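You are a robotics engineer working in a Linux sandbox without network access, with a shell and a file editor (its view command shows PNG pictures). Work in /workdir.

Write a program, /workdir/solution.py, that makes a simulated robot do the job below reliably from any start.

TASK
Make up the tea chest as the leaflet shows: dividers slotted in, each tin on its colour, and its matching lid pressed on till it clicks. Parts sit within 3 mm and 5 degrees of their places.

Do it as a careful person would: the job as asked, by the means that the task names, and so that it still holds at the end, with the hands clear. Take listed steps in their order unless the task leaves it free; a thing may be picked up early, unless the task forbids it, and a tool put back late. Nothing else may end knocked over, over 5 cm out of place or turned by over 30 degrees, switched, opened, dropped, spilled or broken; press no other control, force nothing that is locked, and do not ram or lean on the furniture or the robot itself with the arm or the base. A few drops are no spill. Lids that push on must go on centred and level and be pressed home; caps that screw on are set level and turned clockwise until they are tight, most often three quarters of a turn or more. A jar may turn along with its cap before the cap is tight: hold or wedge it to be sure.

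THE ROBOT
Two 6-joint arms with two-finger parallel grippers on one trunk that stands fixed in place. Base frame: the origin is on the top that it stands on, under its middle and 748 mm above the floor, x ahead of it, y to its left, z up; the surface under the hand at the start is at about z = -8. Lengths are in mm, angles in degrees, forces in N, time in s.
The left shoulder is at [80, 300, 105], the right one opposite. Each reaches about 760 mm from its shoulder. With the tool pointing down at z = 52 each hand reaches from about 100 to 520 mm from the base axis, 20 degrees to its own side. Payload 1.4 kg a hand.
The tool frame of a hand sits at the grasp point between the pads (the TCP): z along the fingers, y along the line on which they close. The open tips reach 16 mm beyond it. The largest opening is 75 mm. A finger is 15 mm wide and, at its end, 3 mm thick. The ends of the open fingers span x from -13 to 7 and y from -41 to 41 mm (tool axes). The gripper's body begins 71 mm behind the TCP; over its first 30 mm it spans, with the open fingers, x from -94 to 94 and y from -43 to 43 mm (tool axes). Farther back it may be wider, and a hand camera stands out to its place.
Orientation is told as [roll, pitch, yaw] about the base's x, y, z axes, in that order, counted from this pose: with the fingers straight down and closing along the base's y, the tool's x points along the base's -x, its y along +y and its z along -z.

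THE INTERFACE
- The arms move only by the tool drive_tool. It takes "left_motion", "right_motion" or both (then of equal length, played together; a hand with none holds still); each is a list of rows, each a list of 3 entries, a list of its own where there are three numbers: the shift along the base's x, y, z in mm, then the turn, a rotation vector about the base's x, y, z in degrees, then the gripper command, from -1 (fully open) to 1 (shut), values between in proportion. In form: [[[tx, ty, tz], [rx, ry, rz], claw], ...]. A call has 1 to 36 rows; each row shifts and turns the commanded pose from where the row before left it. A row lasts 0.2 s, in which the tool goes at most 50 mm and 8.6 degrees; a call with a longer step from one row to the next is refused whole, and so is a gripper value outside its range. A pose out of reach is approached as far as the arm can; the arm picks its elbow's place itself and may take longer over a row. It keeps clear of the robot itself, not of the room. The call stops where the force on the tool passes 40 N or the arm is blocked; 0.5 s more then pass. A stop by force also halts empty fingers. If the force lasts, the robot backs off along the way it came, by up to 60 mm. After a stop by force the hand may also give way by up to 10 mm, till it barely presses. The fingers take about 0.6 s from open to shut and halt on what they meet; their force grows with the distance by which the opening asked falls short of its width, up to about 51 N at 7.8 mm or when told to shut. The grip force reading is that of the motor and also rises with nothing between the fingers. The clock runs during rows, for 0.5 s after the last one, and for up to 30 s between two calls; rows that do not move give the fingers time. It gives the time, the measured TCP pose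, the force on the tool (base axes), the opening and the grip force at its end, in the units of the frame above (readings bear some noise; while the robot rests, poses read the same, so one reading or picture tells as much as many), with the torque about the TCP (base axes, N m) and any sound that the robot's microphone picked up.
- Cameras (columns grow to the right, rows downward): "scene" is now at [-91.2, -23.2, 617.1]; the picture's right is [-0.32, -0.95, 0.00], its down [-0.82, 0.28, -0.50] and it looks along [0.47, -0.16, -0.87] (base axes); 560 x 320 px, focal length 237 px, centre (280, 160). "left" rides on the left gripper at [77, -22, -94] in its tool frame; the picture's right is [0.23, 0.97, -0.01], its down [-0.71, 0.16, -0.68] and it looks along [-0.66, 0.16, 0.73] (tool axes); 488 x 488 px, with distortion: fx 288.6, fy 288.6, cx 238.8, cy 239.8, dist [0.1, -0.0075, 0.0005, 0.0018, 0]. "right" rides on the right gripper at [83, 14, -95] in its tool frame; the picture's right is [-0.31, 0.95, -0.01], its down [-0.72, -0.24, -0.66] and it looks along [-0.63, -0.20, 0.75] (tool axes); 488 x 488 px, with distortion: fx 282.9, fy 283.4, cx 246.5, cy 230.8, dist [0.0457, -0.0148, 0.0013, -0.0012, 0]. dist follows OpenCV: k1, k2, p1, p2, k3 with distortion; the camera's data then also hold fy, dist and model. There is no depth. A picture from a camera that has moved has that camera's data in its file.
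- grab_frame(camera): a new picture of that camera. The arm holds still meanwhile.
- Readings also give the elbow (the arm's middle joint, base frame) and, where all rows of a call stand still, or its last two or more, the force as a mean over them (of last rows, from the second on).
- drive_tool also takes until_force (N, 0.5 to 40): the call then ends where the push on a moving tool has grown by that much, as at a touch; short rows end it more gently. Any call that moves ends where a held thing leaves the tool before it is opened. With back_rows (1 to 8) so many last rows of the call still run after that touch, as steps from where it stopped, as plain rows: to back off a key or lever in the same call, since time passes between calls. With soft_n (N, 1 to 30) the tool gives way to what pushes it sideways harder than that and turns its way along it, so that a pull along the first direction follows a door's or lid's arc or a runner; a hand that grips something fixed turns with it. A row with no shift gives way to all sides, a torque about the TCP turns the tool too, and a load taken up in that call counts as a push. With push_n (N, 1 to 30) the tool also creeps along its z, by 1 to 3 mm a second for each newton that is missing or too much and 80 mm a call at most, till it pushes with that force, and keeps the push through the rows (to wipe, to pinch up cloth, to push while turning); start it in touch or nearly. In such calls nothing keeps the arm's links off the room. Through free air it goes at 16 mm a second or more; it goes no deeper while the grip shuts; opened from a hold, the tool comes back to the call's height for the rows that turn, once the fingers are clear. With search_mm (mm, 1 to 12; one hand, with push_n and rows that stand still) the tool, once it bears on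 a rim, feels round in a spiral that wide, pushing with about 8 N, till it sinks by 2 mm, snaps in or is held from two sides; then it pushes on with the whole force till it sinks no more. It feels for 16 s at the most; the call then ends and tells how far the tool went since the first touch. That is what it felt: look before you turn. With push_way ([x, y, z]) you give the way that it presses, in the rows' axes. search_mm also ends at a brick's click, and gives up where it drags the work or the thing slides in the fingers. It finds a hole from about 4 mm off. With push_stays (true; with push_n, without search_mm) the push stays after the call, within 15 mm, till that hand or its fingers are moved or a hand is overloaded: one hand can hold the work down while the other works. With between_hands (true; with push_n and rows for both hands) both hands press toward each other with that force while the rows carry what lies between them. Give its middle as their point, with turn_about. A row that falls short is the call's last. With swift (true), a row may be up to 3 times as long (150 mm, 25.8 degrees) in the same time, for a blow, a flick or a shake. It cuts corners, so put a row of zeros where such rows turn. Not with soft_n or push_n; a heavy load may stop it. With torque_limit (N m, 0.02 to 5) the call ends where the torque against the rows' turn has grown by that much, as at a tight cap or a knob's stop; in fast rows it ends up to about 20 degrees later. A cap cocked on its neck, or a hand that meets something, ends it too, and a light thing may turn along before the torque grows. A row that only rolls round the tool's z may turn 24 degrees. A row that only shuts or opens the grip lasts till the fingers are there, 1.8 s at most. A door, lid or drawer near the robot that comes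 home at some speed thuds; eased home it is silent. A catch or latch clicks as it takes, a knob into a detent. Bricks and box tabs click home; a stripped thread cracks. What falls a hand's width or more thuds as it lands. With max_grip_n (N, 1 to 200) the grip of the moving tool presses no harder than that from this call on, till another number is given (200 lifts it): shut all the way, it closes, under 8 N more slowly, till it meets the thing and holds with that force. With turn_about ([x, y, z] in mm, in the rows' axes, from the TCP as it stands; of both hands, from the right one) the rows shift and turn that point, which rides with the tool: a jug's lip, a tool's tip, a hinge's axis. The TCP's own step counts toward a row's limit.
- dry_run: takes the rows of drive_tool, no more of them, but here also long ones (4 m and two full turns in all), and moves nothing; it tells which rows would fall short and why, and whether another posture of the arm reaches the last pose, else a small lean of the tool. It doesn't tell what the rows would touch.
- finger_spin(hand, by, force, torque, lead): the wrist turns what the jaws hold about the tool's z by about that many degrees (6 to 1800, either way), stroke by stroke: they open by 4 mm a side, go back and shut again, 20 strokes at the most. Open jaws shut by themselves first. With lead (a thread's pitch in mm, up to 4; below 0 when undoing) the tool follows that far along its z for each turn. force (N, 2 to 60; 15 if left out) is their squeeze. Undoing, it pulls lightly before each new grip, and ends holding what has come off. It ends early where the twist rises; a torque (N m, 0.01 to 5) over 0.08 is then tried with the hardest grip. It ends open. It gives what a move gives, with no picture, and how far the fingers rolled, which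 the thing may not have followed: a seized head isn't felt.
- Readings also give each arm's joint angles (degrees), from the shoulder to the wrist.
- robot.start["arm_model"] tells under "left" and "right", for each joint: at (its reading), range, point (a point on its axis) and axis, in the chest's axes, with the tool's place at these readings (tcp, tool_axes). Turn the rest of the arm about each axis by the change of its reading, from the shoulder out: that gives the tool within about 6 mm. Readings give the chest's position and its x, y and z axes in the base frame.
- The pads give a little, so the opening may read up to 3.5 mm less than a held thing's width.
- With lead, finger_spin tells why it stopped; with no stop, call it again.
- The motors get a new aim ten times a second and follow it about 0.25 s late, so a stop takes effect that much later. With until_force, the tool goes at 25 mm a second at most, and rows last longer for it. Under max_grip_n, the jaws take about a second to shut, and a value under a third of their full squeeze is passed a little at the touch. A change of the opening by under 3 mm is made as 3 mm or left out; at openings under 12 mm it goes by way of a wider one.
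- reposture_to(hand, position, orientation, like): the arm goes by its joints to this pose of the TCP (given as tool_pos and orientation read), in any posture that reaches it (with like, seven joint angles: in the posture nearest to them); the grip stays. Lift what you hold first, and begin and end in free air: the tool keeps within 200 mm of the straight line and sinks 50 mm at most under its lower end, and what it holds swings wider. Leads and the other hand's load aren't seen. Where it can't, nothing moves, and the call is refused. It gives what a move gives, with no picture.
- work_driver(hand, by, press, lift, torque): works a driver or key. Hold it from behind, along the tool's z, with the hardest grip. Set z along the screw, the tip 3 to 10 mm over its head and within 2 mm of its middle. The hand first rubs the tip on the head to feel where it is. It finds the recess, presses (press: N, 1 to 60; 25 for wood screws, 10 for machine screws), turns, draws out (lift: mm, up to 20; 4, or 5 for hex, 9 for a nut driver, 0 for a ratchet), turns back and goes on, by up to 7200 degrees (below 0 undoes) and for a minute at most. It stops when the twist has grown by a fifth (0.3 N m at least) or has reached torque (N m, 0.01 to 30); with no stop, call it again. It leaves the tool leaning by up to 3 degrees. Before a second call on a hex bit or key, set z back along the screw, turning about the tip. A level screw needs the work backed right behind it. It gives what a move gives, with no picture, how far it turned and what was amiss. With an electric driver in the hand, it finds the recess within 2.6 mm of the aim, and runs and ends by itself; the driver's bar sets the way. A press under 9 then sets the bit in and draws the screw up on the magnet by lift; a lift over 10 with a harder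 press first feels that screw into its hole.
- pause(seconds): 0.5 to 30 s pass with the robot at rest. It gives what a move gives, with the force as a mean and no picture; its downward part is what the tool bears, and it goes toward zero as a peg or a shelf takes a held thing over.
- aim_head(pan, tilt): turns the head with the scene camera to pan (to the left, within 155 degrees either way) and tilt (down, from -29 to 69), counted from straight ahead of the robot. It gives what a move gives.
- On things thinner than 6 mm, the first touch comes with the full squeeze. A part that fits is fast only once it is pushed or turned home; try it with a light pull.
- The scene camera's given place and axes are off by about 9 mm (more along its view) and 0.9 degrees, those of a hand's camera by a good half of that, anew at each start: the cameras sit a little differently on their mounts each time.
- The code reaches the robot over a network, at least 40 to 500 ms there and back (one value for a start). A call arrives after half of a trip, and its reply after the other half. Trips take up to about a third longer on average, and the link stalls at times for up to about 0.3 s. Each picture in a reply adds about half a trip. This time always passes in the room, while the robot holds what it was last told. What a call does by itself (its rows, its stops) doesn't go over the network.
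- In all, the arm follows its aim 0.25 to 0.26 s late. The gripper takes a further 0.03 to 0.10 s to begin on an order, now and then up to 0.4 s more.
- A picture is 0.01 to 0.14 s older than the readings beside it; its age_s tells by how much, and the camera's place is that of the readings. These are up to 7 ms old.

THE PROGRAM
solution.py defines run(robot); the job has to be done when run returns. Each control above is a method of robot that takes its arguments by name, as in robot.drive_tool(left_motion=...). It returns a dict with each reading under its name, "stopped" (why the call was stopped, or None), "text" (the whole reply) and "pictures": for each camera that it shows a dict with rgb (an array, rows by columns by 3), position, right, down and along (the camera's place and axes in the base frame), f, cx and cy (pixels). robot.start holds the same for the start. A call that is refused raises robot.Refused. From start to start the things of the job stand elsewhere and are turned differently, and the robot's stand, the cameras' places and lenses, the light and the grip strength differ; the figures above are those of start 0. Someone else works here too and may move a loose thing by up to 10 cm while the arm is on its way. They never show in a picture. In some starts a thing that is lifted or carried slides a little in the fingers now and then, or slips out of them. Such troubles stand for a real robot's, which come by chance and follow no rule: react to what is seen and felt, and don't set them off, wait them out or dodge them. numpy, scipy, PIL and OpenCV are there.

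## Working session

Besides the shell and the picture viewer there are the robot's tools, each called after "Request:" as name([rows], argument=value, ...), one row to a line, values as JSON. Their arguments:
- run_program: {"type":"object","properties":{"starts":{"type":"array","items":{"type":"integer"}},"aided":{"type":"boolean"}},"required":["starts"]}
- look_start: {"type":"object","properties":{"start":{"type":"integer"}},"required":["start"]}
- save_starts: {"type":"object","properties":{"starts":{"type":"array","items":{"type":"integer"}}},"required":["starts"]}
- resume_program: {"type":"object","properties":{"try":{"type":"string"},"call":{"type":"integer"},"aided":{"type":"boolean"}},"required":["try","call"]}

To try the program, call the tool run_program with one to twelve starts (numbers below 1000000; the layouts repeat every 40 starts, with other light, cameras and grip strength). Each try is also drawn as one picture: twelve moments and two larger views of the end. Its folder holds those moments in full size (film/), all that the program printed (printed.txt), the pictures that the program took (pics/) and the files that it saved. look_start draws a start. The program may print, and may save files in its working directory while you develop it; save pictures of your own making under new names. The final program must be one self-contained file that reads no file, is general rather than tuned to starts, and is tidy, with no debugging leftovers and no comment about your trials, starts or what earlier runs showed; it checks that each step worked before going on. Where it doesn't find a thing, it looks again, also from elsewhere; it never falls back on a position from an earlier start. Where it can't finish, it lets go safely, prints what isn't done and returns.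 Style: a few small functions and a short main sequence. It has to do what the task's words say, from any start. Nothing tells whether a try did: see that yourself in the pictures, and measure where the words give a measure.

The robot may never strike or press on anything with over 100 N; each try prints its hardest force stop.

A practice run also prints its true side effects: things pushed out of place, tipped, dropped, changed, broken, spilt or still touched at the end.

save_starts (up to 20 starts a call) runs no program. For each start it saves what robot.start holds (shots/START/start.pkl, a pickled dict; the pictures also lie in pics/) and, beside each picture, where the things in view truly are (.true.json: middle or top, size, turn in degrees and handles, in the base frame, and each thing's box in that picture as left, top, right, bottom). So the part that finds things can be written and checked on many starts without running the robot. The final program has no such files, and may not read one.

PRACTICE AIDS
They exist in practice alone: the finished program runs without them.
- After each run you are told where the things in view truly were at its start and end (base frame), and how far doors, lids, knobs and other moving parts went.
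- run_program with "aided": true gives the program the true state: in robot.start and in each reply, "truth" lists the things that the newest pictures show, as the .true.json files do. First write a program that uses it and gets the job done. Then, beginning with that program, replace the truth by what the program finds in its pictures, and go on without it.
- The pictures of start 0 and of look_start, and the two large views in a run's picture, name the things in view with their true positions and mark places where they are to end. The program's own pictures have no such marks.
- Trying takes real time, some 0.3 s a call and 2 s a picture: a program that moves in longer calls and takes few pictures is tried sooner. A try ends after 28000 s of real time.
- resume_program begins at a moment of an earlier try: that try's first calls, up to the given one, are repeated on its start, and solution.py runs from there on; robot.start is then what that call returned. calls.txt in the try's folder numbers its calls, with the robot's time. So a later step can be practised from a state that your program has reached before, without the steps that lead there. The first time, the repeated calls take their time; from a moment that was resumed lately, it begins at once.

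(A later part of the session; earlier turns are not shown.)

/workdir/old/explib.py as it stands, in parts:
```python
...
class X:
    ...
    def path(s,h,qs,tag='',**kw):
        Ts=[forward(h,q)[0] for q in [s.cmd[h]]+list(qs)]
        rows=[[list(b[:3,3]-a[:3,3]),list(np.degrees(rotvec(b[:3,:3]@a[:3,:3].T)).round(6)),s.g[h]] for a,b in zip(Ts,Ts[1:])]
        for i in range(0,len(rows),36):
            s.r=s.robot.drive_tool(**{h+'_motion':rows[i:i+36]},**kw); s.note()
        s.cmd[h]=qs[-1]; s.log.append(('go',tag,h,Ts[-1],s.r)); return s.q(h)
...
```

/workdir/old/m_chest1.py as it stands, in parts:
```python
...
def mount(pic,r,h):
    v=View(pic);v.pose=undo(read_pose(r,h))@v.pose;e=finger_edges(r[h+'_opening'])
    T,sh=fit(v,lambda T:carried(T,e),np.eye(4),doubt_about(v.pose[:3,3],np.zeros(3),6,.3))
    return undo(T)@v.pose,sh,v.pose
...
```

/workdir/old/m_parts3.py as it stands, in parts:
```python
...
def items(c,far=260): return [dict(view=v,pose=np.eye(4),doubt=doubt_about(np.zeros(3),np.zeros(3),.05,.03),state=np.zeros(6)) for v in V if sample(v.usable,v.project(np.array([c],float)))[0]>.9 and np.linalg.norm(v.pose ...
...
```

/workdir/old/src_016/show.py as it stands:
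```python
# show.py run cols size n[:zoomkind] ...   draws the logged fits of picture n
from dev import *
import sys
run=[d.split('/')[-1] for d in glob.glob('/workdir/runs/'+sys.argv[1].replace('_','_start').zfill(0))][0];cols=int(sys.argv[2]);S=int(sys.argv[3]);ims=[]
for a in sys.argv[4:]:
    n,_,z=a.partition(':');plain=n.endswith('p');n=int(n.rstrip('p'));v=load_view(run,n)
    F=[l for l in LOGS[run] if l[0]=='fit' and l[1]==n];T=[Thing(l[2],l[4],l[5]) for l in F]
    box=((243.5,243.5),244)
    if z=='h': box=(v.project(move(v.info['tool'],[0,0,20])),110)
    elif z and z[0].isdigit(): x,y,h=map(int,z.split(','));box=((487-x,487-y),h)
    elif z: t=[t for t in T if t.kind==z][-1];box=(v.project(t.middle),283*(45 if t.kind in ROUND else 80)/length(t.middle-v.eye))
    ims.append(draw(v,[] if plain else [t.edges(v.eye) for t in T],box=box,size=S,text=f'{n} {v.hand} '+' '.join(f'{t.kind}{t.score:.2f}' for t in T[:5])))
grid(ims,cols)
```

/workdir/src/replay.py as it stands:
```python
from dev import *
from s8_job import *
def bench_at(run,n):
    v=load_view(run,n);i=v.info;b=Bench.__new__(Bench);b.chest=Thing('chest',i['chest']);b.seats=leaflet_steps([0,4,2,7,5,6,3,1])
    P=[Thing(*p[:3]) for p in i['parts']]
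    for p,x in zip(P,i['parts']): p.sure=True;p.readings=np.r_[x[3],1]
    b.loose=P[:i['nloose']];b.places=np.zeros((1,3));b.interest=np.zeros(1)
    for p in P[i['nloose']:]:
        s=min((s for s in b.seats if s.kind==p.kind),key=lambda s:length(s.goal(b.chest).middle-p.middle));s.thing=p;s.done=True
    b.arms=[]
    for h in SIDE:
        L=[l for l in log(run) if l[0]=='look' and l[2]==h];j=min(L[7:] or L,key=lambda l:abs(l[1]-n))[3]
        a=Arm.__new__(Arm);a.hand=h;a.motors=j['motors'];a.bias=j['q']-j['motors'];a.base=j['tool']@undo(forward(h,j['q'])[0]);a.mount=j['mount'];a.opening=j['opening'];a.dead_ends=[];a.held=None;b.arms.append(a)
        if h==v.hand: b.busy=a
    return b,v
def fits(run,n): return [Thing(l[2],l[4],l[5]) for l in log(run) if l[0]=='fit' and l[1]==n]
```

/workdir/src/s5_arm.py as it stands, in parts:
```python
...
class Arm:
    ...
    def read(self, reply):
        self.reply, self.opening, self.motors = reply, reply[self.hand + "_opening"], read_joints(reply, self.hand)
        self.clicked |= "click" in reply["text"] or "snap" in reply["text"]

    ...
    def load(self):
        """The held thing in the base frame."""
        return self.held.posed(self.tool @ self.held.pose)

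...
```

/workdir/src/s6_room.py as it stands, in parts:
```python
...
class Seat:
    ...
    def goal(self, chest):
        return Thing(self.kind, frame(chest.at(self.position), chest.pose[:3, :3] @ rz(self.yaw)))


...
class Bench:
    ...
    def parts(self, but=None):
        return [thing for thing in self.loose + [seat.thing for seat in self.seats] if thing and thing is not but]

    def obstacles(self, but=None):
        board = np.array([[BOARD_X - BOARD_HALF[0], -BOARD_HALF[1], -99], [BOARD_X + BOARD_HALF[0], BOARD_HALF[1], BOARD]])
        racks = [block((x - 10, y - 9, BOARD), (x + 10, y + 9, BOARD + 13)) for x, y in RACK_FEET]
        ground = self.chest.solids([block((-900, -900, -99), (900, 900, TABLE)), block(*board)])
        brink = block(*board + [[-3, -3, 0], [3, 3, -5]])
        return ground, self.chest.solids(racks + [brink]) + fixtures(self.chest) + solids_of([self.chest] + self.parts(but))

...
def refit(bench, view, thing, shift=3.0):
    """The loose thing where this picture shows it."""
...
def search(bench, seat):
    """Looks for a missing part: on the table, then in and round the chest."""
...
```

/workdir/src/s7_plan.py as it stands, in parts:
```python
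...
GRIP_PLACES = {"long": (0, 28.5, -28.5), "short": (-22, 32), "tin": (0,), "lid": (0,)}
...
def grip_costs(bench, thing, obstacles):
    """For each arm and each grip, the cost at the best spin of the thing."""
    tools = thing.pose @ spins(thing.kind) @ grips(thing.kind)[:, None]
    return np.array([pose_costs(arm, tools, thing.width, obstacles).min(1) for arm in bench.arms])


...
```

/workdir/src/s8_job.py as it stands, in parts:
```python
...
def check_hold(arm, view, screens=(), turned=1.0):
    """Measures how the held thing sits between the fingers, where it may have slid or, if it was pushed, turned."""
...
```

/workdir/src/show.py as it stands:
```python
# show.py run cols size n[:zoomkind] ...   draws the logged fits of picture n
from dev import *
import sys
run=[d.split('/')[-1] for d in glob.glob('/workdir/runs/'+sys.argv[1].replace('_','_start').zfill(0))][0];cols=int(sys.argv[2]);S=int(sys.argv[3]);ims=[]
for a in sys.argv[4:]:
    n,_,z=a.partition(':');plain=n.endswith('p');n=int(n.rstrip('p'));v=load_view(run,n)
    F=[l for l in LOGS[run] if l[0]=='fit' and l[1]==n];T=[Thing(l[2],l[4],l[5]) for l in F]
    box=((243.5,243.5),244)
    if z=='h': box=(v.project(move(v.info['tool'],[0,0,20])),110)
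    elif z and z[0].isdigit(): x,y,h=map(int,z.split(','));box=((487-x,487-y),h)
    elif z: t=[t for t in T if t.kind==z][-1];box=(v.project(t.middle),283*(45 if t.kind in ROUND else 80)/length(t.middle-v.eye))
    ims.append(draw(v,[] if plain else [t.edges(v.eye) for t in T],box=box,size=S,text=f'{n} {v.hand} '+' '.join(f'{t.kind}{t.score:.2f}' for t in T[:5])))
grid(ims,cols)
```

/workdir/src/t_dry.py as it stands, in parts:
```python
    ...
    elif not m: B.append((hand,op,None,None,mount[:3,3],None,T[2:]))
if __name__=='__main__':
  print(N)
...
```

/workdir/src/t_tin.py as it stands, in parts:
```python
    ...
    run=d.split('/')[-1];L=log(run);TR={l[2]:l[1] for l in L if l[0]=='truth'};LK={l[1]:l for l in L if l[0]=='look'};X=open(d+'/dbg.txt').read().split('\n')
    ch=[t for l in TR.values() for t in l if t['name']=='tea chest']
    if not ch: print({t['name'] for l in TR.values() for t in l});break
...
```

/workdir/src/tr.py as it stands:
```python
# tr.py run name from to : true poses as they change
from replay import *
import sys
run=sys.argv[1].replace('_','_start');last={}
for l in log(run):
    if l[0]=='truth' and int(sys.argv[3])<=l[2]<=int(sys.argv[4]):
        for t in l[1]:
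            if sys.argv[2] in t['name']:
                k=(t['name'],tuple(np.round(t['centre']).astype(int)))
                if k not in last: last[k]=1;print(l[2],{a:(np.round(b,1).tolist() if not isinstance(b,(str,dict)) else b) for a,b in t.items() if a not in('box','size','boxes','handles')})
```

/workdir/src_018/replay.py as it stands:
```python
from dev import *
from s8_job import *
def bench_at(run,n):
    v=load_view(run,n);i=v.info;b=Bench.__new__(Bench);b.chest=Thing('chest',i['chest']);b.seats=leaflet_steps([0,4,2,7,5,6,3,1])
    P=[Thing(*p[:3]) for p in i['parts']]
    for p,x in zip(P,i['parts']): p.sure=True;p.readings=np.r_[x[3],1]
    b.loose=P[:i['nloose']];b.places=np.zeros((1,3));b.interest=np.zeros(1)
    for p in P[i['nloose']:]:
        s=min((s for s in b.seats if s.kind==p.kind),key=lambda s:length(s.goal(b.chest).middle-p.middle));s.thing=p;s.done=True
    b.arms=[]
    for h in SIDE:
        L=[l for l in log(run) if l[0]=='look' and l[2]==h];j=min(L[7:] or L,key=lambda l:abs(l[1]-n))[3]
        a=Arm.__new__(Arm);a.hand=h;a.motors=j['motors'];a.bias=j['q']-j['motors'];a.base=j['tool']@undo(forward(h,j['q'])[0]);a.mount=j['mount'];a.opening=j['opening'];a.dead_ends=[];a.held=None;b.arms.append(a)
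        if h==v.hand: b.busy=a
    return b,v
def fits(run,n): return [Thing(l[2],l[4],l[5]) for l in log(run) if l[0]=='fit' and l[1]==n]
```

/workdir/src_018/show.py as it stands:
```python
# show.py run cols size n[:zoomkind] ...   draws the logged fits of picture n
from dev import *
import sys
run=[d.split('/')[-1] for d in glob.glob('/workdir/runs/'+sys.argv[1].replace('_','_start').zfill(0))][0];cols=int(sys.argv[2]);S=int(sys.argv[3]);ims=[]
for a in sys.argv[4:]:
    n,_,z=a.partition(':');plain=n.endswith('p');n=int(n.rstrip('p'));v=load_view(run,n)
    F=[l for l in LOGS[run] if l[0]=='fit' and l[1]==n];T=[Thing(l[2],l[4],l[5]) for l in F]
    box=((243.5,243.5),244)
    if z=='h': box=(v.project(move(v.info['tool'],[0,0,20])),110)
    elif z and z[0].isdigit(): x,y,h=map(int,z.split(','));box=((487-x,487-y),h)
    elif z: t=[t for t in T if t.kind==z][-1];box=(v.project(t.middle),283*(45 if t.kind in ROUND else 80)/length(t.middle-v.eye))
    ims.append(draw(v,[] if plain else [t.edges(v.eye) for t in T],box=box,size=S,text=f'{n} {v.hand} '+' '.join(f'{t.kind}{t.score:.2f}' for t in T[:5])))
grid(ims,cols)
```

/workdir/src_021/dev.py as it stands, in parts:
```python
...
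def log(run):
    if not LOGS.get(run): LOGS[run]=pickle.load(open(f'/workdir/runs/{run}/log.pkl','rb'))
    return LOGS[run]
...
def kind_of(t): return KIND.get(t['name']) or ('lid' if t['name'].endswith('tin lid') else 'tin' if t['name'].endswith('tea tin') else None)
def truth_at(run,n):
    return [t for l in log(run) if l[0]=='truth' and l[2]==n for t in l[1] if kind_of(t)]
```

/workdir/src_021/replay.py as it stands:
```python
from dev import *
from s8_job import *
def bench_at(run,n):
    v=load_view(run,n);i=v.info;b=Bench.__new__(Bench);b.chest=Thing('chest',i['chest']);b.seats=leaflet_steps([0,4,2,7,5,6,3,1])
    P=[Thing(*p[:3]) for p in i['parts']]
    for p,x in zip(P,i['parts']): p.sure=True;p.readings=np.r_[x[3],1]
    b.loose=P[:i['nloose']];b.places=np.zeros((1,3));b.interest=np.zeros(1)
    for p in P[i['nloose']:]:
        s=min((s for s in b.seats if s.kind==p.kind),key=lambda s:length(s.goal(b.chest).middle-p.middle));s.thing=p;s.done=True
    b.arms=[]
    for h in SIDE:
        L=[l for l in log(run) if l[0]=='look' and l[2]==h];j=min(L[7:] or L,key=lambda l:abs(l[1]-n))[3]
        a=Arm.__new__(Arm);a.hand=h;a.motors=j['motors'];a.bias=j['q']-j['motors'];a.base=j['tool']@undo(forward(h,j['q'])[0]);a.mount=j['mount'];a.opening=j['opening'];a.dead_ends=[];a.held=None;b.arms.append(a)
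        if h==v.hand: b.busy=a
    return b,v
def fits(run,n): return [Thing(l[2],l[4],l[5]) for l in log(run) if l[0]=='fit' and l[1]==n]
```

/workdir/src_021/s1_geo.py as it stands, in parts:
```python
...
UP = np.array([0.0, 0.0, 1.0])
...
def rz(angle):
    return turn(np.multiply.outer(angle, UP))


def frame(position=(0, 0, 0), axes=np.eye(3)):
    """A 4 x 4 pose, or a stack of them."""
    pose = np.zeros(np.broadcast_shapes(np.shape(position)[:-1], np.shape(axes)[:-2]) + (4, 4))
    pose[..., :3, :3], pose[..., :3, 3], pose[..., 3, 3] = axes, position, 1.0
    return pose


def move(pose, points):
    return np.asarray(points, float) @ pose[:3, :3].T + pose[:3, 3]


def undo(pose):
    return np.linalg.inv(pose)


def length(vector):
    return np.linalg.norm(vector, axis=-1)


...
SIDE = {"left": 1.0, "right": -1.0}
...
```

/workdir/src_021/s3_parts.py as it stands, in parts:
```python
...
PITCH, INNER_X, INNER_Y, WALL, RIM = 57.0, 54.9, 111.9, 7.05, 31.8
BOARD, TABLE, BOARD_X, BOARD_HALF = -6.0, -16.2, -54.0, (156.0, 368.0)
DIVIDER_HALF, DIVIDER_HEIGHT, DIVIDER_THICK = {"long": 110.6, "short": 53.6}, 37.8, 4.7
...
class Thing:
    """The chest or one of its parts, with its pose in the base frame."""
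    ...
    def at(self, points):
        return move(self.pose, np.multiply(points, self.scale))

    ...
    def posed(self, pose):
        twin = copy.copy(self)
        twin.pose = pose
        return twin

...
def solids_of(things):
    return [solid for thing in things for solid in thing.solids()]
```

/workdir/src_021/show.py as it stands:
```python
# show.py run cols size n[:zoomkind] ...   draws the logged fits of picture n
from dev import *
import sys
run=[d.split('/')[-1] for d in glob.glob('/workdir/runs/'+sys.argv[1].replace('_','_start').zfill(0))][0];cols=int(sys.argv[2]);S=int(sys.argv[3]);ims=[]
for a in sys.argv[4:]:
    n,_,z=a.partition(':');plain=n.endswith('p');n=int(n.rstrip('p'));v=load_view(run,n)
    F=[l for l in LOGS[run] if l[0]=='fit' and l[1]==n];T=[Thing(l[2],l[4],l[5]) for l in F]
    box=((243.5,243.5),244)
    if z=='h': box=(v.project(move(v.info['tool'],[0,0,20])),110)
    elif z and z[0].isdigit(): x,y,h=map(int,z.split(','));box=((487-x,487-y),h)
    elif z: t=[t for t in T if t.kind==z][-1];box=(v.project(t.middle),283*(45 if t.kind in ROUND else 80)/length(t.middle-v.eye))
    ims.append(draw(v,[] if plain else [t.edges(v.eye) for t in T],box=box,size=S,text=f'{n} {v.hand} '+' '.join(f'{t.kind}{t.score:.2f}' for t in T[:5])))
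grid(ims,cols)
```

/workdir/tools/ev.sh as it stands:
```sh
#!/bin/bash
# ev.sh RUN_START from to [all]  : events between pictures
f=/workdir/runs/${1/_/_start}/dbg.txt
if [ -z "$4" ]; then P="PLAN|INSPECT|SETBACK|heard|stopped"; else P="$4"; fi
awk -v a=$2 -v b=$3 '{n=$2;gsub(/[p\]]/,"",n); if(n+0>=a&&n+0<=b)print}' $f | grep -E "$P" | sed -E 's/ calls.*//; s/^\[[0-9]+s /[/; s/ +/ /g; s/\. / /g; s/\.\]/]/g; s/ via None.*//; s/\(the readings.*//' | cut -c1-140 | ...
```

```bash
cd /workdir/src; export OMP_NUM_THREADS=1; ../tools/ev.sh 024_32 40 400 | cut -c1-100 | head -50;  echo; ../tools/ev.sh 024_38 60 110 'PLAN|SETB|STRAY|INSP' | cut -c1-140; grep -a STOCK ../runs/024_start38/dbg.txt | head -1; python tr.py 024_38 'red tea' 1 300
```

```text
[p49] INSPECT long divider [-0.28 0.2 -0 ] ln0.0 s0.74 
[p49] PLAN short divider short [228 -33 21] ln0 s0.74 left tilt 12 x 32
[p75] SETBACK it catches on the mouth of its seat
[p75] PLAN short divider short [103 58 11] ln0 s0.84 left tilt 12 x 32
[p99] SETBACK it catches on the mouth of its seat
[p99] PLAN short divider short [103 58 11] ln0 s0.81 left tilt 12 x 32
[p125] SETBACK it catches on the mouth of its seat
[p125] PLAN short divider short [103 61 11] ln0 s0.78 left tilt 12 x 32
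[p153] SETBACK it catches on the mouth of its seat
[p153] PLAN short divider short [220 105 21] ln0 s0.71 left tilt 6 x 32
[p179] SETBACK it catches on the mouth of its seat
[p179] PLAN short divider short [210 244 21] ln0 s0.73 left tilt 6 x 32
[p188] INSPECT short divider [-0.01 0.41 -0 ] ln0.0 s0.81 
[p188] PLAN short divider short [ 96 599 11] ln0 s0.81 left tilt 6 x 32
[p217] SETBACK it catches on the mouth of its seat
[p217] PLAN short divider short [ 96 597 11] ln0 s0.80 left tilt 6 x 32
[p242] SETBACK it catches on the mouth of its seat
[p242] PLAN short divider short [ 96 596 11] ln0 s0.82 left tilt 6 x 32
[p270] SETBACK it catches on the mouth of its seat
[p270] PLAN short divider short [ 96 599 11] ln0 s0.82 left tilt 6 x 32
[p271] SETBACK it is no longer where it was
[p272] SETBACK no grip leads to the seat
[p272] PLAN short divider short [103 61 11] ln0 s0.83 left tilt 12 x 32
[p308] SETBACK it catches on the mouth of its seat
[p308] PLAN short divider short [103 60 11] ln0 s0.84 left tilt 12 x 32
[p309] SETBACK it is no longer where it was
[p310] SETBACK no grip leads to the seat
[p310] SETBACK a pose was out of reach
[p310] SETBACK no grip leads to the seat
[p310] PLAN red tin red tin [379 515 19] ln1 s0.86 left tilt 17 x 0
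[p318] INSPECT red tin [-0.47 -0.27 -0 ] ln0.0 s0.77 
[p318] PLAN blue tin blue tin [164 310 30] ln0 s0.79 left tilt -7 x 0
[p328] INSPECT blue tin [-0.02 0.02 -0 ] ln0.0 s0.61 
[p328] PLAN yellow tin yellow tin [244 513 19] ln0 s0.87 left tilt 12 x 0
[p336] INSPECT yellow tin [ 0.27 0.87 -0 ] ln0.0 s0.82 
[p336] PLAN black tin black tin [272 262 29] ln0 s0.80 left tilt 6 x 0
[p338] SETBACK it is no longer where it was
[p339] PLAN black tin black tin [315 287 29] ln0 s0.81 left tilt 6 x 0
[p347] INSPECT black tin [ 0.29 -0.04 -0 ] ln0.0 s0.67 
[p347] PLAN purple tin purple tin [467 482 29] ln0 s0.89 m1.2 left tilt 12 x 0
[p357] INSPECT purple tin [-0 0.3 -0 ] ln0.0 s0.81 
[p357] PLAN white tin white tin [402 286 30] ln1 s0.77 left tilt 6 x 0
[p365] INSPECT white tin [ 0.07 0.86 -0 ] ln0.0 s0.83 
[p365] PLAN green tin green tin [131 493 21] ln1 s0.82 left tilt 6 x 0
[p373] INSPECT green tin [ 0.21 0.66 -0 ] ln0.0 s0.82 
[p373] PLAN orange tin orange tin [258 391 29] ln1 s0.82 left tilt 6 x 0
[p382] INSPECT orange tin [ 0.05 0.28 -0 ] ln0.0 s0.79 
[p382] PLAN red lid red lid [ 513 -162 -2] ln21 s0.88 right tilt 32 x 0
[p388] call 1987 drive_tool ['heard: snap']
[p390] INSPECT red lid [-0.3 -0.24 -0 ] ln0.0 s0.74 clicked

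[p64] INSPECT short divider [-0.12 -0.03 -0 ] ln0.0 s0.76 
[p64] PLAN short divider short [235 292 23] ln0 s0.75 left tilt 6 x 33
[p71] INSPECT short divider [-0.24 -0.33 -0 ] ln0.0 s0.72 
[p79] STRAYS red tin | [ 23 -26 31] ln119 s0.57 n1 c5.7 | [ 23 -18 60] ln92 s0.52 n1 c3.7 | [-28 -73 56] ln90 s0.51 n1 c4.8
[p79] SETBACK it has not been found
[p87] STRAYS red tin | [-47 27 60] ln87 s0.41 n1 c5.1 | [ 18 -89 52] ln88 s0.40 n1 c3.6 | [-48 -28 64] ln116 s0.39 n1 c3.7
[p87] SETBACK it has not been found
[p95] STRAYS red tin | [ 13 -31 59] ln88 s0.52 n1 c3.6 | [10 28 60] ln88 s0.49 n1 c4.2 | [-33 -34 54] ln92 s0.47 n1 c4.2
[p95] SETBACK it has not been found
[p103] STRAYS red tin | [-29 92 26] ln91 s0.54 n1 c5.7 | [ 18 -87 58] ln93 s0.44 n1 c3.4 | [-24 26 20] ln88 s0.42 n1 c5.5
[p103] SETBACK it has not been found
[p103] PLAN blue tin blue tin [245 465 30] ln1 s0.83 left tilt 6 x 0
[456s p43] STOCK ['orange tin [208. 165.  30.] ln0 s0.84 m1.4', 'black tin [426. 322.  30.] ln0 s0.83', 'green tin [502. 574.  21.] ln0 s0.82', 'orange tin [202. 241.  32.] ln0 s0.81 m2.7', 'purple tin [301. 535.  32.] ln1 s0.79', 'long [295. 149.  22.] ln0 s0.72', 'blue tin [244. 467.  32.] ln1 s0.75', 'white tin [375. 485.  33.] ln0 s0.73', 'yellow lid [221. -12.  11.] ln8 s0.91', 'purple lid [ 511. -115.    9.] ln1 s0.91', 'green lid [ 339. -208.   10.] ln0 s0.90', 'short [244. 151.  22.] ln0 s0.78', 'orange lid [ 249. -136.   10.] ln0 s0.88', 'red lid [488.  -1.   9.] ln0 s0.88', 'blue lid [ 511. -244.   -0.] ln1 s0.86', 'short [235. 292.  23.] ln0 s0.75', 'white lid [ 415. -132.   10.] ln0 s0.85', 'short [255.  11.  22.] ln0 s0.72', 'black lid [353. -59.   9.] ln1 s0.82', 'red tin [142. 338.  13.] ln86 s0.74 m1.2', 'short [ 219. -149.   23.] ln1 s0.70', 'black lid [518. 226.  14.] ln77 s0.81',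 'black lid [509. 352.  15.] ln78 s0.80 m1.4', 'black lid [514. 282.  15.] ln78 s0.78 m1.3'] MISSING ['red tin']
9 {'name': 'red tea tin', 'centre': [144.0, 337.0, 12.0], 'yaw': 94.0, 'tilt': 90, 'foot_top_z': [-13.0, 37.0]}
```

```bash
cd /workdir/src; export OMP_NUM_THREADS=1; ../tools/ev.sh 024_32 50 60 . | cut -c1-80; python tr.py 024_32 'short' 50 60 | cut -d: -f1,3-5; python tr.py 024_32 'long' 20 60 | cut -d: -f1,3-5; python show.py 024_32 3 420 50 51 52 54 55 56
```

```text
[p50] fit short 0.82 [ 0.1 4.7 -0.1 0.1 -1.3 -0.2]
[p50] scan left 19 19 + [] - []
[p51] fit short 0.81 [-0.8 -4.9 0.2 -0.1 1.1 -0.2]
[p51] set_jaws 15.7 [ 0.1 0.1 -0.1 -0 0.1 0 ] open 15.8
[p51] settle 3 [ 0.5 -0.9 0.3 -0.2 -0.2 0 ]
[p51] settle 1 [ 0.9 -0.5 1.3 -0.3 -0.9 0 ]
[p51] set_jaws 0.0 [ 2.5 -0 0.1 -0 -0.6 0.1] open 4.0
[p52] fit short 0.57 [-0.5 -0.8 -5 -2.2 0.3 -0.1]
[p52] fit short 0.83 [ -0.2 -0.7 -13.3 -0.8 0.8 -0.1]
[p53] fit short 0.84 [0 0.1 0.6 0.3 0.2 0 ]
[p53] fit short 0.84 [ 0 0.1 0.9 0.4 -0 0 ]
[p53] fit chest 0.84 [-0 0.6 0.9 -0.1 -0.1 0 ]
[p53] settle 5 [ 0.5 -0.1 1 -0.1 -0.1 0.2]
[p54] fit short 0.85 [-0.3 0.2 0.3 0.5 0.2 0 ]
[p54] fit short 0.85 [-1.1 0.1 0.8 0.5 0 0 ]
[p54] fit chest 0.84 [ 0.5 0.5 0.9 -0 -0.2 -0 ]
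[p54] settle 3 [ 0.4 -0.1 1.2 -0 -0 0.1]
[p54] over [-0.4 0.1 34.7 0 0 -0.1]
[p54] sink 10.8 [ 0.5 -0.1 -3.5 0.4 0.7 0 ] open 3.4
[p55] fit short 0.85 [-0.5 0.3 0.4 0.7 0.2 0.1]
[p55] fit short 0.85 [-1.1 0.2 0.7 0.7 0.4 0.1]
[p55] over [-0.6 0.3 31.5 0.5 0.7 -0.1]
[p56] fit short 0.84 [-0.1 0.3 0.2 0.6 0.1 0.1]
[p56] fit short 0.84 [ 0.6 0.3 0.8 0.7 -0.2 0 ]
[p56] fit chest 0.84 [ 0.5 1.2 0.8 0 -0.1 0.1]
[p56] settle 1 [ 0.1 0 1.7 0.1 -0.3 -0 ]
[p57] fit short 0.83 [-0.1 0.3 0.2 0.6 0 0.1]
[p57] fit short 0.84 [ 2.3 0.4 1 0.7 -0.9 -0 ]
[p57] fit chest 0.83 [ 0.6 0.5 1 0 -0.3 -0.1]
[p57] settle 2 [ 0.1 0.2 -1 0.6 -0.3 -0.2]
[p58] fit short 0.84 [-0.2 0.3 0.2 0.7 0.1 0.1]
[p58] fit short 0.84 [-0.9 0.2 0.7 0.7 -0.2 0.1]
[p58] fit chest 0.85 [ 0.7 0.7 1 -0.1 -0.2 -0 ]
[p58] settle 0 [ 0.4 0.4 -1 0.5 -0.3 -0.2]
[p58] over [-0.4 -0.4 36.8 -0.5 0.3 0.2]
[p58] sink 13.0 [ 0.2 -0.5 -5.9 0.8 1.1 -0 ] open 3.4
[p59] fit short 0.85 [-0.3 0.3 0.4 0.7 0.2 0.1]
[p59] fit short 0.85 [0.3 0.3 1 0.7 0.2 0.1]
[p59] over [-1.2 -0.1 31.4 0.3 1.4 0.1]
[p60] fit short 0.83 [-0.1 0.3 0.3 0.6 0.1 0.1]
[p60] fit short 0.84 [ 0.9 0.3 0.5 0.7 -0.1 0.1]
[p60] fit chest 0.83 [ 0.8 0.7 0.9 0 -0.2 0 ]
[p60] settle 4 [-0.1 0.4 0.4 0.4 -0 -0 ]
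50 {'name': [224.0, -32.0, 20.0], 'yaw': -86.0, 'tilt': 0, 'foot_top_z'
52 {'name': [224.0, -36.0, 58.0], 'yaw': -87.0, 'tilt': 1, 'foot_top_z'
53 {'name': [386.0, 59.0, 73.0], 'yaw': 4.0, 'tilt': 1, 'foot_top_z'
54 {'name': [384.0, 59.0, 62.0], 'yaw': 3.0, 'tilt': 1, 'foot_top_z'
55 {'name': [385.0, 58.0, 59.0], 'yaw': 3.0, 'tilt': 1, 'foot_top_z'
56 {'name': [385.0, 58.0, 77.0], 'yaw': 3.0, 'tilt': 1, 'foot_top_z'
57 {'name': [385.0, 59.0, 61.0], 'yaw': 4.0, 'tilt': 1, 'foot_top_z'
58 {'name': [385.0, 58.0, 64.0], 'yaw': 4.0, 'tilt': 0, 'foot_top_z'
60 {'name': [385.0, 58.0, 78.0], 'yaw': 4.0, 'tilt': 1, 'foot_top_z'
20 {'name': [269.0, 120.0, 20.0], 'yaw': -91.0, 'tilt': 0, 'foot_top_z'
36 {'name': [270.0, 114.0, 49.0], 'yaw': -91.0, 'tilt': 16, 'foot_top_z'
37 {'name': [379.0, 124.0, 63.0], 'yaw': -85.0, 'tilt': 21, 'foot_top_z'
38 {'name': [381.0, 119.0, 50.0], 'yaw': -85.0, 'tilt': 13, 'foot_top_z'
39 {'name': [380.0, 122.0, 44.0], 'yaw': -85.0, 'tilt': 10, 'foot_top_z'
40 {'name': [378.0, 119.0, 51.0], 'yaw': -86.0, 'tilt': 7, 'foot_top_z'
41 {'name': [377.0, 120.0, 42.0], 'yaw': -86.0, 'tilt': 9, 'foot_top_z'
42 {'name': [375.0, 121.0, 68.0], 'yaw': -86.0, 'tilt': 10, 'foot_top_z'
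44 {'name': [378.0, 118.0, 58.0], 'yaw': -86.0, 'tilt': 4, 'foot_top_z'
45 {'name': [377.0, 119.0, 45.0], 'yaw': -86.0, 'tilt': 7, 'foot_top_z'
46 {'name': [376.0, 119.0, 64.0], 'yaw': -86.0, 'tilt': 7, 'foot_top_z'
47 {'name': [378.0, 116.0, 61.0], 'yaw': -86.0, 'tilt': 2, 'foot_top_z'
48 {'name': [378.0, 116.0, 43.0], 'yaw': -86.0, 'tilt': 3, 'foot_top_z'
49 {'name': [378.0, 115.0, 26.0], 'yaw': -86.0, 'tilt': 0, 'foot_top_z'
52 {'name': [377.0, 115.0, 26.0], 'yaw': -86.0, 'tilt': 0, 'foot_top_z'
```

View /workdir/pics/m.png

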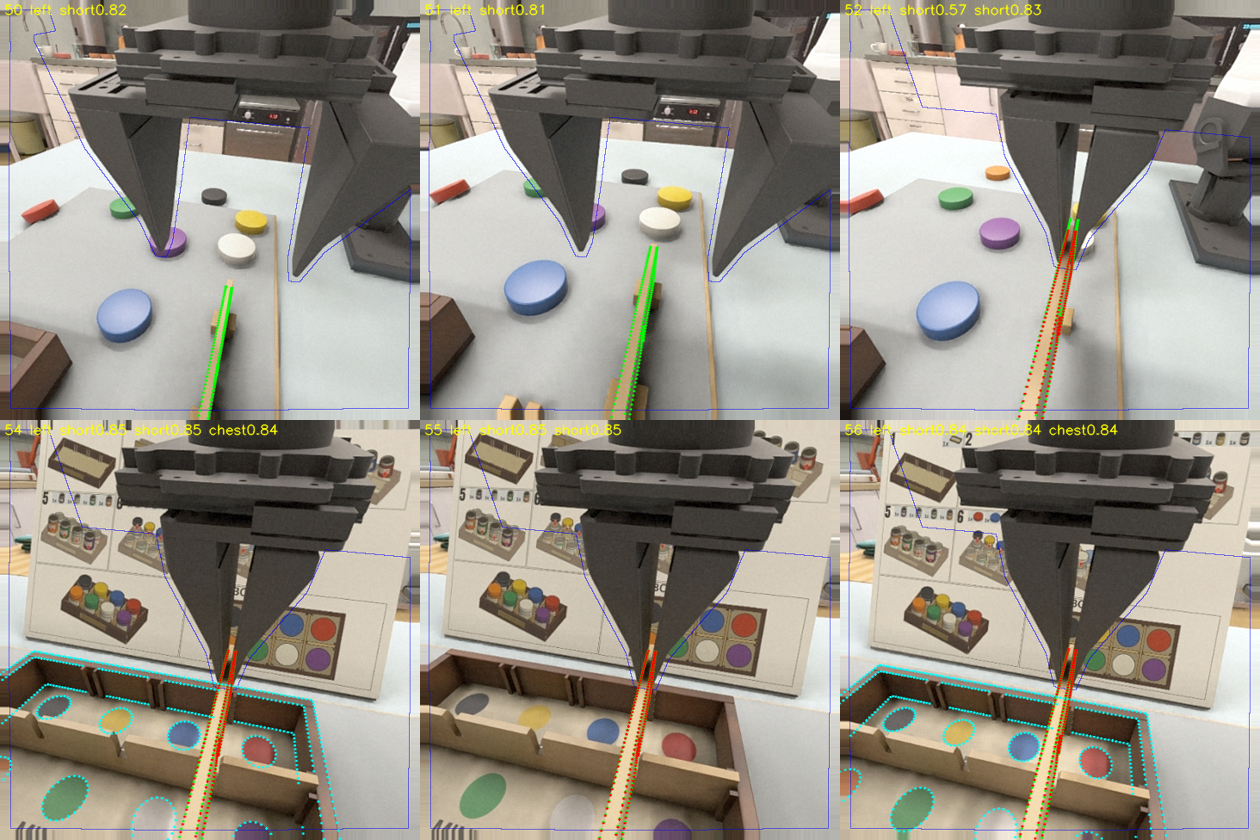

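```bash
cd /workdir/src; export OMP_NUM_THREADS=1; cat > t_div2.py <<'E'
# per divider pick: grip, closing shift, first held fit, sinks, presses
import glob,re,sys
for f in sorted(sum((glob.glob(f'/workdir/runs/{r}_*/dbg.txt') for r in sys.argv[1:]),[])):
    T=open(f).read();out=[]
    for m in re.finditer(r'PLAN (long|short) divider.*?(left|right) tilt (\S+) x (\S+) via (\w+)(.*?)(?=PLAN|\Z)',T,re.S):
        b=m[6];c=re.search(r'set_jaws 0.0 \[\s*(\S+)',b);fs=re.findall(r'fit (?:long|short) (\S+) \[(.*?)\]',b[c.end():])[:2] if c else []
        s=max(fs,default=('0','0 0 0 0 0 0'),key=lambda x:float(x[0])-.045*(x is fs[-1]));v=list(map(float,s[1].split()))
        out.append(f"{m[1][0]}{m[2][0].upper()}{m[4]}{'v' if m[5]!='None' else ''}:{b.count('sink')}"+(f"(c{c[1]} z{v[2]:.0f} r{v[3]:.0f})" if c and (abs(float(c[1]))>1.2 or abs(v[2])>3 or abs(v[3])>3) else ''))
    print(f.split('/')[-2].replace('start',''),*out[:7])
E
python t_div2.py 017 018 021 024; sed -n 1,220p s1_geo.py | grep -n "FINGER\|def \|^[A-Z_]* *=" | cut -c1-170
```

```text
017_0 lR29:1 sR32:1 sR32:1 sR32:1(c1.3 z-1 r1)
017_1 lL0:1 sL32:1 sL32:2 sL32:1
017_2 lL-28:1 sL-22:6 sL-22:2 sL31:1
017_3 lR-29:1 sR32:1 sR32:1 sR-22:1 sR-22:1
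017_4 lL-28:1 sL-22:1 sL-22:2 sL-22:1 sL-22:1
017_5 lR-30:1 sR34:3(c-2.3 z1 r-0) sR-23:2 sR-23:1
017_6 lL-29:1(c0.3 z-10 r2) sR-22:2 sL32:1 sL32:1
017_7 lL28:1 sL32:1 sL32:1 sL32:1
017_8 lL-28:1 sR32:1 sL32:1 sL32:1
017_9 lR-30:1 sR-23:1 sR-23:1 sR-23:1 sR-23:1(c-0.1 z6 r-0) sR-23:0
018_10 lL-28:1 sL-22:1 sL32:7 sL32:1 sL32:5
018_11 lL-29:1 sR-23:1 sL-23:1 sL33:1
018_12 lL-30:1 sL-23:1 sL-23:1 sL34:1
018_13 lR-29:3 sR32:1 sR-22:1 sL-22:1
018_14 lL29:1 sL33:1 sL33:1 sL33:1
018_15 lR-28:2 sR-22:1 sR-22:1 sL-22:1
018_16 lL29:1 sL-22:1 sL-22:1 sL32:1
018_17 lL-30:1 sR-23:1 sL-23:1 sL-23:1
018_18 lL-29:1 sL-22:1 sL-22:1 sL33:2
018_19 lL-30:1 sL-23:1 sL-23:1 sL-23:1
018_20 lR-30:1 sR-23:1 sR-23:1 sR-23:1
018_22 lR-28:1 sR32:1 sR32:1 sR32:0(c-1.2 z-10 r7) sR32:1
021_21 lR-29:1 sR-23:1 sR-23:1 sR-23:1
021_28 lL-29:1 sL-22:1 sL-22:1 sL-22:1
021_29 lL-30:1 sL-23:1 sL33:1 sL33:1
021_30 lL30:1 sL33:1 sL33:1 sL33:1
021_31 lL-29:1 sL32:1 sL32:1 sL32:1
024_23 lL-29:1 sR-22:1 sL-22:1 sL-22:1
024_24 lL-28:1 sR-22:1 sL31:1 sL31:1
024_25 lL30:1 sL-23:1 sL-23:1 sL33:1(c1.4 z-1 r-1)
024_26 lR29:1 sR33:1 sR-23:1 sR-23:1
024_27 lR0:1 sR-23:1 sR33:0 sR-23:0 sR33:0 sR-23:1
024_32 lL-29:3(c0.9 z3 r8) sL32:7(c2.5 z-13 r-1) sL32:7 sL32:7 sL32:7 sL32:7 sL32:1
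024_33 lR-29:1 sR32:1 sR32:1 sL-22:1
024_34 lR-28:3 lR-28:2 lR-28:0 lR-28:1 sR31:0(c-4.2 z4 r-0) sL-22:0
024_35 lL-28:1 sR-22:1 sL-22:1 sL31:1
024_36 lL-29:1 sL33:1 sL33:1 sL33:1
024_37 lR-29:1 sR33:1 sR33:1 sR33:1
024_38 lL-29:1 sL33:1(c-1.6 z-0 r-0) sL33:1 sL33:1
13:DEGREE = np.pi / 180
14:UP = np.array([0.0, 0.0, 1.0])
15:DOWN = np.diag([-1.0, 1.0, -1.0])
16:RANDOM = np.random.default_rng(0)
23:TROUBLES = (Setback, ValueError, IndexError)  # The last two come of a picture that leaves nothing to fit.
28:def turn(vector):
32:def rotvec(axes):
36:def rx(angle):
40:def ry(angle):
44:def rz(angle):
48:def frame(position=(0, 0, 0), axes=np.eye(3)):
55:def move(pose, points):
59:def undo(pose):
63:def length(vector):
67:def unit(vector):
71:def raised(pose, height):
75:def nudged(pose, twist):
80:def offset(pose, goal):
85:def lean(pose):
89:def lattice(*ranges):
93:def block(low, high):
98:def drum(radius, low, high, x=0.0, y=0.0):
102:def hidden(eye, points, solids, grow=0.0):
119:def distance(points, solids, far=100.0):
135:SIDE = {"left": 1.0, "right": -1.0}
137:CRANK = np.array([44.0, 0.0, 166.3])
138:JOINT_LOW = np.array([-148, -88, 6, -74.2, -88, -118]) * DEGREE
139:JOINT_HIGH = np.array([148, 118, 161.2, 101.7, 88, 118]) * DEGREE
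141:# A finger from tip to root in the tool frame: z, x of its back edge, thickness. Its front is at FINGER_FRONT.
142:FINGER = np.array([[16, -4.9, 3.0], [-10.4, -29.8, 7.5], [-35, -50.7, 17.5], [-50, -65, 23.7], [-66, -95, 25]])
143:FINGER_FRONT = 6.3
146:def arm_base(hand):
150:def forward(hand, q):
162:def inverse(hand, tool):
175:def jacobian(hand, q, point):
181:def read_pose(reply, hand):
186:def read_joints(reply, hand):
196:def finger_balls(opening):
200:        back, thickness = (np.interp(-z, -FINGER[:, 0], FINGER[:, column]) for column in (1, 2))
202:                  for x in np.linspace(back + thickness / 2, FINGER_FRONT - thickness / 2, count)]
206:def hand_balls(opening, camera):
214:def link_balls(hand, q):
```

```bash
cd /workdir/src; export OMP_NUM_THREADS=1; cat > t_gp.py <<'E'
from replay import *
import s7_plan
s7_plan.GRIP_PLACES['short']=(-26,-22,15,18,22,32)
for run in ['024_start%d'%s for s in (23,26,27,32,34,36,37,38)]+['018_start10','018_start14','017_start7']:
    n=[l[1] for l in log(run) if l[0]=='inspect'][0]+1
    b,v=bench_at(run,n);o=[]
    for seat in b.seats[1:4]:
        c=grip_costs(b,seat.goal(b.chest),b.obstacles()).reshape(2,6,-1);o.append(c.min((0,2)).round(1))
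    print(run[9:],*o)
for h in 0,1:
    a=b.arms[h];print(a.hand,a.mount[:3,3])
for run in glob.glob('/workdir/runs/024*'):
    L=[l for l in log(run.split('/')[-1]) if l[0]=='look'];print(run[-2:],*[[l for l in L if l[2]==h][-1][3]['mount'][:3,3].round() for h in SIDE],end=' | ')
E
python t_gp.py
```

```text
23 [0.6 0.7 1.  0.9 0.9 1.1] [0.5 0.6 0.9 0.7 0.8 0.8] [0.4 0.5 0.6 0.5 0.5 0.6]
26 [0.2 0.5 0.5 0.4 0.4 0.4] [0.3 0.5 0.5 0.4 0.5 0.5] [0.4 0.5 0.7 0.6 0.7 0.7]
27 [0.3 0.5 0.5 0.4 0.5 0.5] [0.3 0.5 0.5 0.4 0.5 0.5] [0.3 0.5 0.5 0.5 0.5 0.6]
32 [0.4 0.6 0.6 0.5 0.5 0.5] [0.3 0.5 0.4 0.3 0.3 0.4] [0.2 0.5 0.3 0.2 0.2 0.3]
34 [0.3 0.6 0.6 0.5 0.5 0.5] [0.5 0.7 1.  0.8 0.8 0.9] [0.4 0.6 0.6 0.5 0.5 0.6]
36 [0.3 0.5 0.5 0.4 0.5 0.5] [0.2 0.5 0.4 0.4 0.4 0.4] [0.2 0.4 0.3 0.3 0.3 0.4]
37 [0.2 0.5 0.3 0.2 0.3 0.3] [0.2 0.5 0.3 0.3 0.3 0.4] [0.3 0.5 0.5 0.4 0.4 0.4]
38 [0.2 0.5 0.3 0.3 0.3 0.4] [0.2 0.4 0.3 0.2 0.2 0.3] [0.2 0.4 0.2 0.2 0.2 0.2]
10 [0.3 0.5 0.6 0.5 0.5 0.5] [0.2 0.5 0.3 0.3 0.3 0.3] [0.2 0.5 0.3 0.2 0.2 0.2]
14 [0.2 0.5 0.4 0.4 0.4 0.4] [0.2 0.5 0.3 0.3 0.3 0.4] [0.2 0.5 0.3 0.3 0.3 0.3]
7 [0.2 0.4 0.4 0.3 0.3 0.4] [0.2 0.4 0.3 0.3 0.3 0.3] [0.2 0.4 0.4 0.3 0.3 0.4]
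left [ 71.17  -7.65 -74.47]
right [ 83.25  22.52 -95.1 ]
35 [  88.  -18. -100.] [ 75.  22. -86.] | 24 [ 84. -22. -87.] [ 81.  17. -91.] | 37 [  95.  -20. -103.] [ 82.  21. -83.] | 26 [ 87. -13. -89.] [ 85.  18. -98.] | 27 [ 81. -13. -87.] [ 80.  17. -87.] | 23 [ 81. -17. -85.] [ 76.  15. -95.] | 25 [ 85. -20. -98.] [ 86.  18. -99.] | 32 [ 84.  -8. -96.] [ 74.  21. -90.] | 34 [ 79. -15. -94.] [ 77.  18. -88.] | 33 [ 78. -21. -86.] [ 81.  20. -93.] | 38 [ 79. -17. -94.] [ 86.  12. -91.] | 36 [ 76. -23. -85.] [ 77.  13. -98.] | 
```

```bash
cd /workdir/src; export OMP_NUM_THREADS=1; sed -n 72,122p s3_parts.py; cat > t_div3.py <<'E'
# benchmark of divider fits: lengthwise error against the truth
from replay import *
import sys,os,s3_parts
def cases():
    if os.path.exists('div.pkl'): return pickle.load(open('div.pkl','rb'))
    C=[]
    for d in sorted(sum((glob.glob(f'/workdir/runs/{r}_*') for r in('017','018','021','024')),[])):
        run=d.split('/')[-1];L=log(run);tc=[t for l in L if l[0]=='truth' for t in l[1] if t['name']=='tea chest'][0];prev=None
        for l in L:
            if l[0]!='look' or l[1]<16 or l[1]>66: continue
            n=l[1];F=fits(run,n)
            if not F or F[0].kind not in DIVIDER_HALF: continue
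            kind=F[0].kind;held=bool(l[3]['held']);ch=[f for f in F if f.kind=='chest']
            if held and (not ch or prev==n-1): prev=n if ch else prev;continue
            if held: prev=n
            Thing.scale=l[3]['scale'];chest=ch[0] if ch else Thing('chest',l[3]['chest'])
            T=[t for t in truth_at(run,n) if kind_of(t)==kind]
            if not T: continue
            pos=[chest.at((RIM+BOARD)/2*UP)+np.subtract(t['centre'],tc['centre']) for t in T];i=np.argmin([length(p-F[0].middle) for p in pos])
            if T[i]['tilt']>2 or length(pos[i]-F[0].middle)>40: continue
            f0=[x for x in L if x[0]=='fit' and x[1]==n][0];start=Thing(kind,f0[3] if held else frame(f0[3][:3,3],rz(np.arctan2(f0[3][1,0],f0[3][0,0]))))
            gx=move(undo(l[3]['tool']),pos[i])[0]
            if kind=='short' and gx>(0 if held else 12): continue
            C.append((run,n,kind,held,start.pose,pos[i]))
    pickle.dump(C,open('div.pkl','wb'));return C
def bench(fit_loose,fit_held,step=1,show=False):
    E={};rng=np.random.default_rng(1)
    for run,n,kind,held,pose,pos in cases()[::step]:
        b,v=bench_at(run,n);t=Thing(kind,pose);x=pose[:3,0]*np.sign(pose[:3,0]@(v.eye-pos))
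        t.pose=frame(x*(x@(pos-t.middle)))@t.pose;e=[]
        for s in (-5,0,5):
            f=(fit_held if held else fit_loose)(b,v,t.posed(frame(x*s)@t.pose));e.append(x@(f.middle-pos))
        E.setdefault((kind,held),[]).append(e+[f.score])
        if show and (np.ptp(e)>2 or np.abs(e).max()>(2 if held else 4.5)): print(run,n,kind,held,np.round(e,1),round(f.score,2))
    for k,e in sorted(E.items()):
        s=np.array(e)[:,3];e=np.array(e)[:,:3];print(k,len(e),'median %.2f'%np.median(e),'|e| 50/90/99/max',np.percentile(np.abs(e-np.median(e)),[50,90,99,100]).round(1),'spread>1: %d'%(np.ptp(e,axis=1)>1).sum(),'score',np.percentile(s,[0,10,50]).round(2))
def loose(b,v,t): return refit(b,v,t)
def held(b,v,t):
    a=b.busy;a.held=a.gripped=t.posed(undo(a.tool)@t.pose)
    try: check_hold(a,v,solids_of([b.chest]+b.parts()))
    except Setback: pass
    return a.load
if __name__=='__main__': bench(loose,held,show=len(sys.argv)>1)
E
time python t_div3.py
```

```text
    @property
    def misfits(self):
        """How badly it matches each colour: readings holds their weighted sums and the sum of the weights."""
        return self.readings[:-1] / self.readings[-1]

    @property
    def height(self):
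        return HEIGHT[self.kind] * self.scale

    @property
    def width(self):
        return (2 * ROUND[self.kind][0] if self.kind in ROUND else DIVIDER_THICK) * self.scale

    @property
    def on_side(self):
        return bool(abs(self.pose[2, 2]) < 0.55)

    @property
    def middle(self):
        return move(self.pose, UP * self.height / 2)

    def at(self, points):
        return move(self.pose, np.multiply(points, self.scale))

    def local(self, points):
        return move(undo(self.pose), points) / self.scale

    def solids(self, shape=None):
        return [(is_round, self.pose @ frame(pose[:3, 3] * self.scale, pose[:3, :3]), half * self.scale)
                for is_round, pose, half in shape or SHAPES[self.kind][0]]

    def cloud(self):
        return self.at(SHAPES[self.kind][1][::3, :3])

    def edges(self, eye, screens=()):
        """The edge samples that show from the eye, past the thing itself and the screening solids.

        From close by, a divider's short edges count several times. A lid that is snug on its tin shows no lower edge."""
        solids, edges = SHAPES[self.kind]
        local_eye = self.local(eye)
        if self.kind in DIVIDER_HALF and length(local_eye) < 240:
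            edges = np.repeat(edges, np.where(edges[:, 4] > 0.9, 5, 1), 0)
        if self.kind in ROUND:
            edges = np.vstack([edges[edges[:, 2] >= self.snug], flanks(local_eye, *ROUND[self.kind])])
        if self.kind == "tin" and local_eye[2] < TIN_HEIGHT + 0.2 * length(local_eye):
            edges = np.vstack([edges, ring(TIN_HEIGHT * UP, NECK_RADIUS), flanks(local_eye, NECK_RADIUS, TIN_BODY, TIN_HEIGHT)])
        edges = edges[~hidden(local_eye, edges[:, :3], solids, -0.1)]
        edges = carried(self.pose, np.c_[edges[:, :3] * self.scale, edges[:, 3:]])
        return edges[~hidden(eye, edges[:, :3], screens, 0.3)]

    def posed(self, pose):Traceback (most recent call last):
  File "/workdir/src/t_div3.py", line 43, in <module>
    if __name__=='__main__': bench(loose,held,show=len(sys.argv)>1)
                             ~~~~~^^^^^^^^^^^^^^^^^^^^^^^^^^^^^^^^^
  File "/workdir/src/t_div3.py", line 28, in bench
    for run,n,kind,held,pose,pos in cases()[::step]:
                                    ~~~~~^^
  File "/workdir/src/t_div3.py", line 13, in cases
    kind=F[0].kind;held=bool(l[3]['held']);ch=[f for f in F if f.kind=='chest']
                             ~~~~^^^^^^^^
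KeyError: 'held'

real	0m0.638s
user	0m0.575s
sys	0m0.059s
```

```bash
cd /workdir/src; export OMP_NUM_THREADS=1; sed -i "s/held=bool(l\[3\]\['held'\])/held=l[3]['opening']<8/" t_div3.py; sed -i "s/if not F or F\[0\].kind not in DIVIDER_HALF: continue/if not F or F[0].kind not in DIVIDER_HALF or 8<l[3]['opening']<60: continue/" t_div3.py; time python t_div3.py 1 | tail -70
```

```text
018_start18 47 long True [-0.1  0.   5.1] 0.8
018_start18 62 short True [-2.3 -1.1 -0.5] 0.81
018_start19 25 long False [-6.9  0.6  1.1] 0.71
018_start19 26 long False [-3.2  1.3  4.6] 0.73
018_start19 35 short True [-1.6 -0.4  6.4] 0.49
018_start19 49 short True [ 0.5 -0.3  5.8] 0.47
018_start20 24 long False [1.7 1.8 4.7] 0.72
018_start20 27 long True [-4.9  0.4  4.9] 0.69
018_start20 34 short True [-2.3 -1.3 -0.7] 0.86
018_start20 41 short False [-4.7 -4.7 -4.6] 0.72
018_start20 43 short True [-2.4 -1.5 -0.9] 0.85
018_start20 48 short False [-4.7 -4.7 -4.6] 0.68
018_start20 50 short True [-3.3 -2.3 -1.7] 0.84
018_start22 44 long False [-1.3  1.  10.1] 0.64
018_start22 45 long False [ 0.7  1.1 10.2] 0.71
021_start21 30 long False [-3.4 -1.6  0.7] 0.72
021_start21 31 long False [ 0.4  0.5 11.2] 0.73
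021_start21 33 long True [-1.3 -0.7  5.1] 0.76
021_start21 40 short True [-0.3 -0.5  6.4] 0.5
021_start28 24 long False [-1.4 -0.5 10. ] 0.78
021_start28 25 long False [-1.5  0.7 11.4] 0.76
021_start28 27 long True [-2.2 -1.1 -1.9] 0.87
021_start28 32 short False [-3.9 -3.9 -1.7] 0.73
021_start28 34 short True [-2.4 -1.3 -0.1] 0.89
021_start28 41 short True [-1.7 -0.5  0.6] 0.89
021_start29 25 long False [-1.5 -0.3 11.8] 0.74
021_start29 26 long False [-1.9 -1.8  6.1] 0.75
021_start29 28 long True [-2.8 -1.3 -2.5] 0.89
021_start29 35 short True [-2.8 -1.5 -1.5] 0.89
021_start30 34 long False [-0.3  0.6 13.2] 0.71
021_start30 35 long False [-4.7  0.6  8.4] 0.73
021_start30 37 long True [-1.7 -0.4  5.1] 0.76
021_start31 35 long False [-2.8  1.  14.2] 0.6
021_start31 36 long False [ 0.6  0.6 13.9] 0.67
024_start23 32 long False [-1.3 -1.3  7.8] 0.65
024_start23 56 short True [-2.5 -1.4 -1.5] 0.83
024_start25 23 long False [-3.7  1.8  1.8] 0.85
024_start26 37 long False [-4.2  1.4 12.1] 0.73
024_start26 38 long False [-3.9  1.8  1.9] 0.86
024_start26 40 long True [-6.  -0.3 -0.6] 0.79
024_start26 54 short True [-2.4 -1.3 -0.9] 0.87
024_start26 61 short True [-2.6 -1.5 -0.8] 0.89
024_start27 25 long False [-0.7 -0.6  9.6] 0.7
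024_start27 26 long False [-0.2 -0.2  7. ] 0.72
024_start27 28 long True [-0.8 -0.4  5.7] 0.62
024_start32 34 long False [-1.2 -0.4  3.2] 0.82
024_start32 35 long False [0.8 0.9 8.9] 0.79
024_start33 25 long False [ 0.5  0.5 11.2] 0.72
024_start33 26 long False [0.1 0.3 8.8] 0.69
024_start33 28 long True [-2.3 -1.2  4.9] 0.71
024_start34 25 long False [ 0.   1.1 11.3] 0.73
024_start34 26 long False [0.  0.  9.1] 0.71
024_start34 43 long False [-2.7 -2.7 11.7] 0.67
024_start34 44 long False [-5.8 -3.3  5.6] 0.57
024_start34 56 long False [-2.8 -2.6 10.5] 0.66
024_start34 57 long False [-3.4 -3.3  2.3] 0.65
024_start35 23 long False [ 0.5  0.5 15.6] 0.7
024_start35 24 long False [-0.3 -0.3  8.6] 0.6
024_start35 33 short True [-2.3 -1.4 -1.4] 0.85
024_start35 40 short True [-2.6 -1.4 -1.3] 0.87
024_start36 31 long False [-0.3 -0.1  5.8] 0.74
024_start37 22 long False [-1.2 -1.1 11.6] 0.75
024_start37 23 long False [-0.2 -0.1  5.6] 0.8
024_start37 25 long True [-6.1 -0.7  5.3] 0.76
024_start38 44 long False [-0.7  0.9 13.9] 0.66
024_start38 45 long False [-1.6  0.3 10.8] 0.67
('long', False) 92 median 0.83 |e| 50/90/99/max [ 1.5 10.4 13.2 14.8] spread>1: 81 score [0.57 0.63 0.73]
('long', True) 27 median -0.50 |e| 50/90/99/max [0.5 5.5 6.3 6.5] spread>1: 12 score [0.62 0.7  0.79]
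('short', False) 121 median -1.07 |e| 50/90/99/max [0.9 2.4 4.6 6.3] spread>1: 7 score [0.63 0.72 0.79]
('short', True) 40 median -0.85 |e| 50/90/99/max [0.8 1.8 7.2 7.3] spread>1: 33 score [0.46 0.51 0.87]
real	1m59.791s
user	1m57.470s
sys	0m1.010s
```

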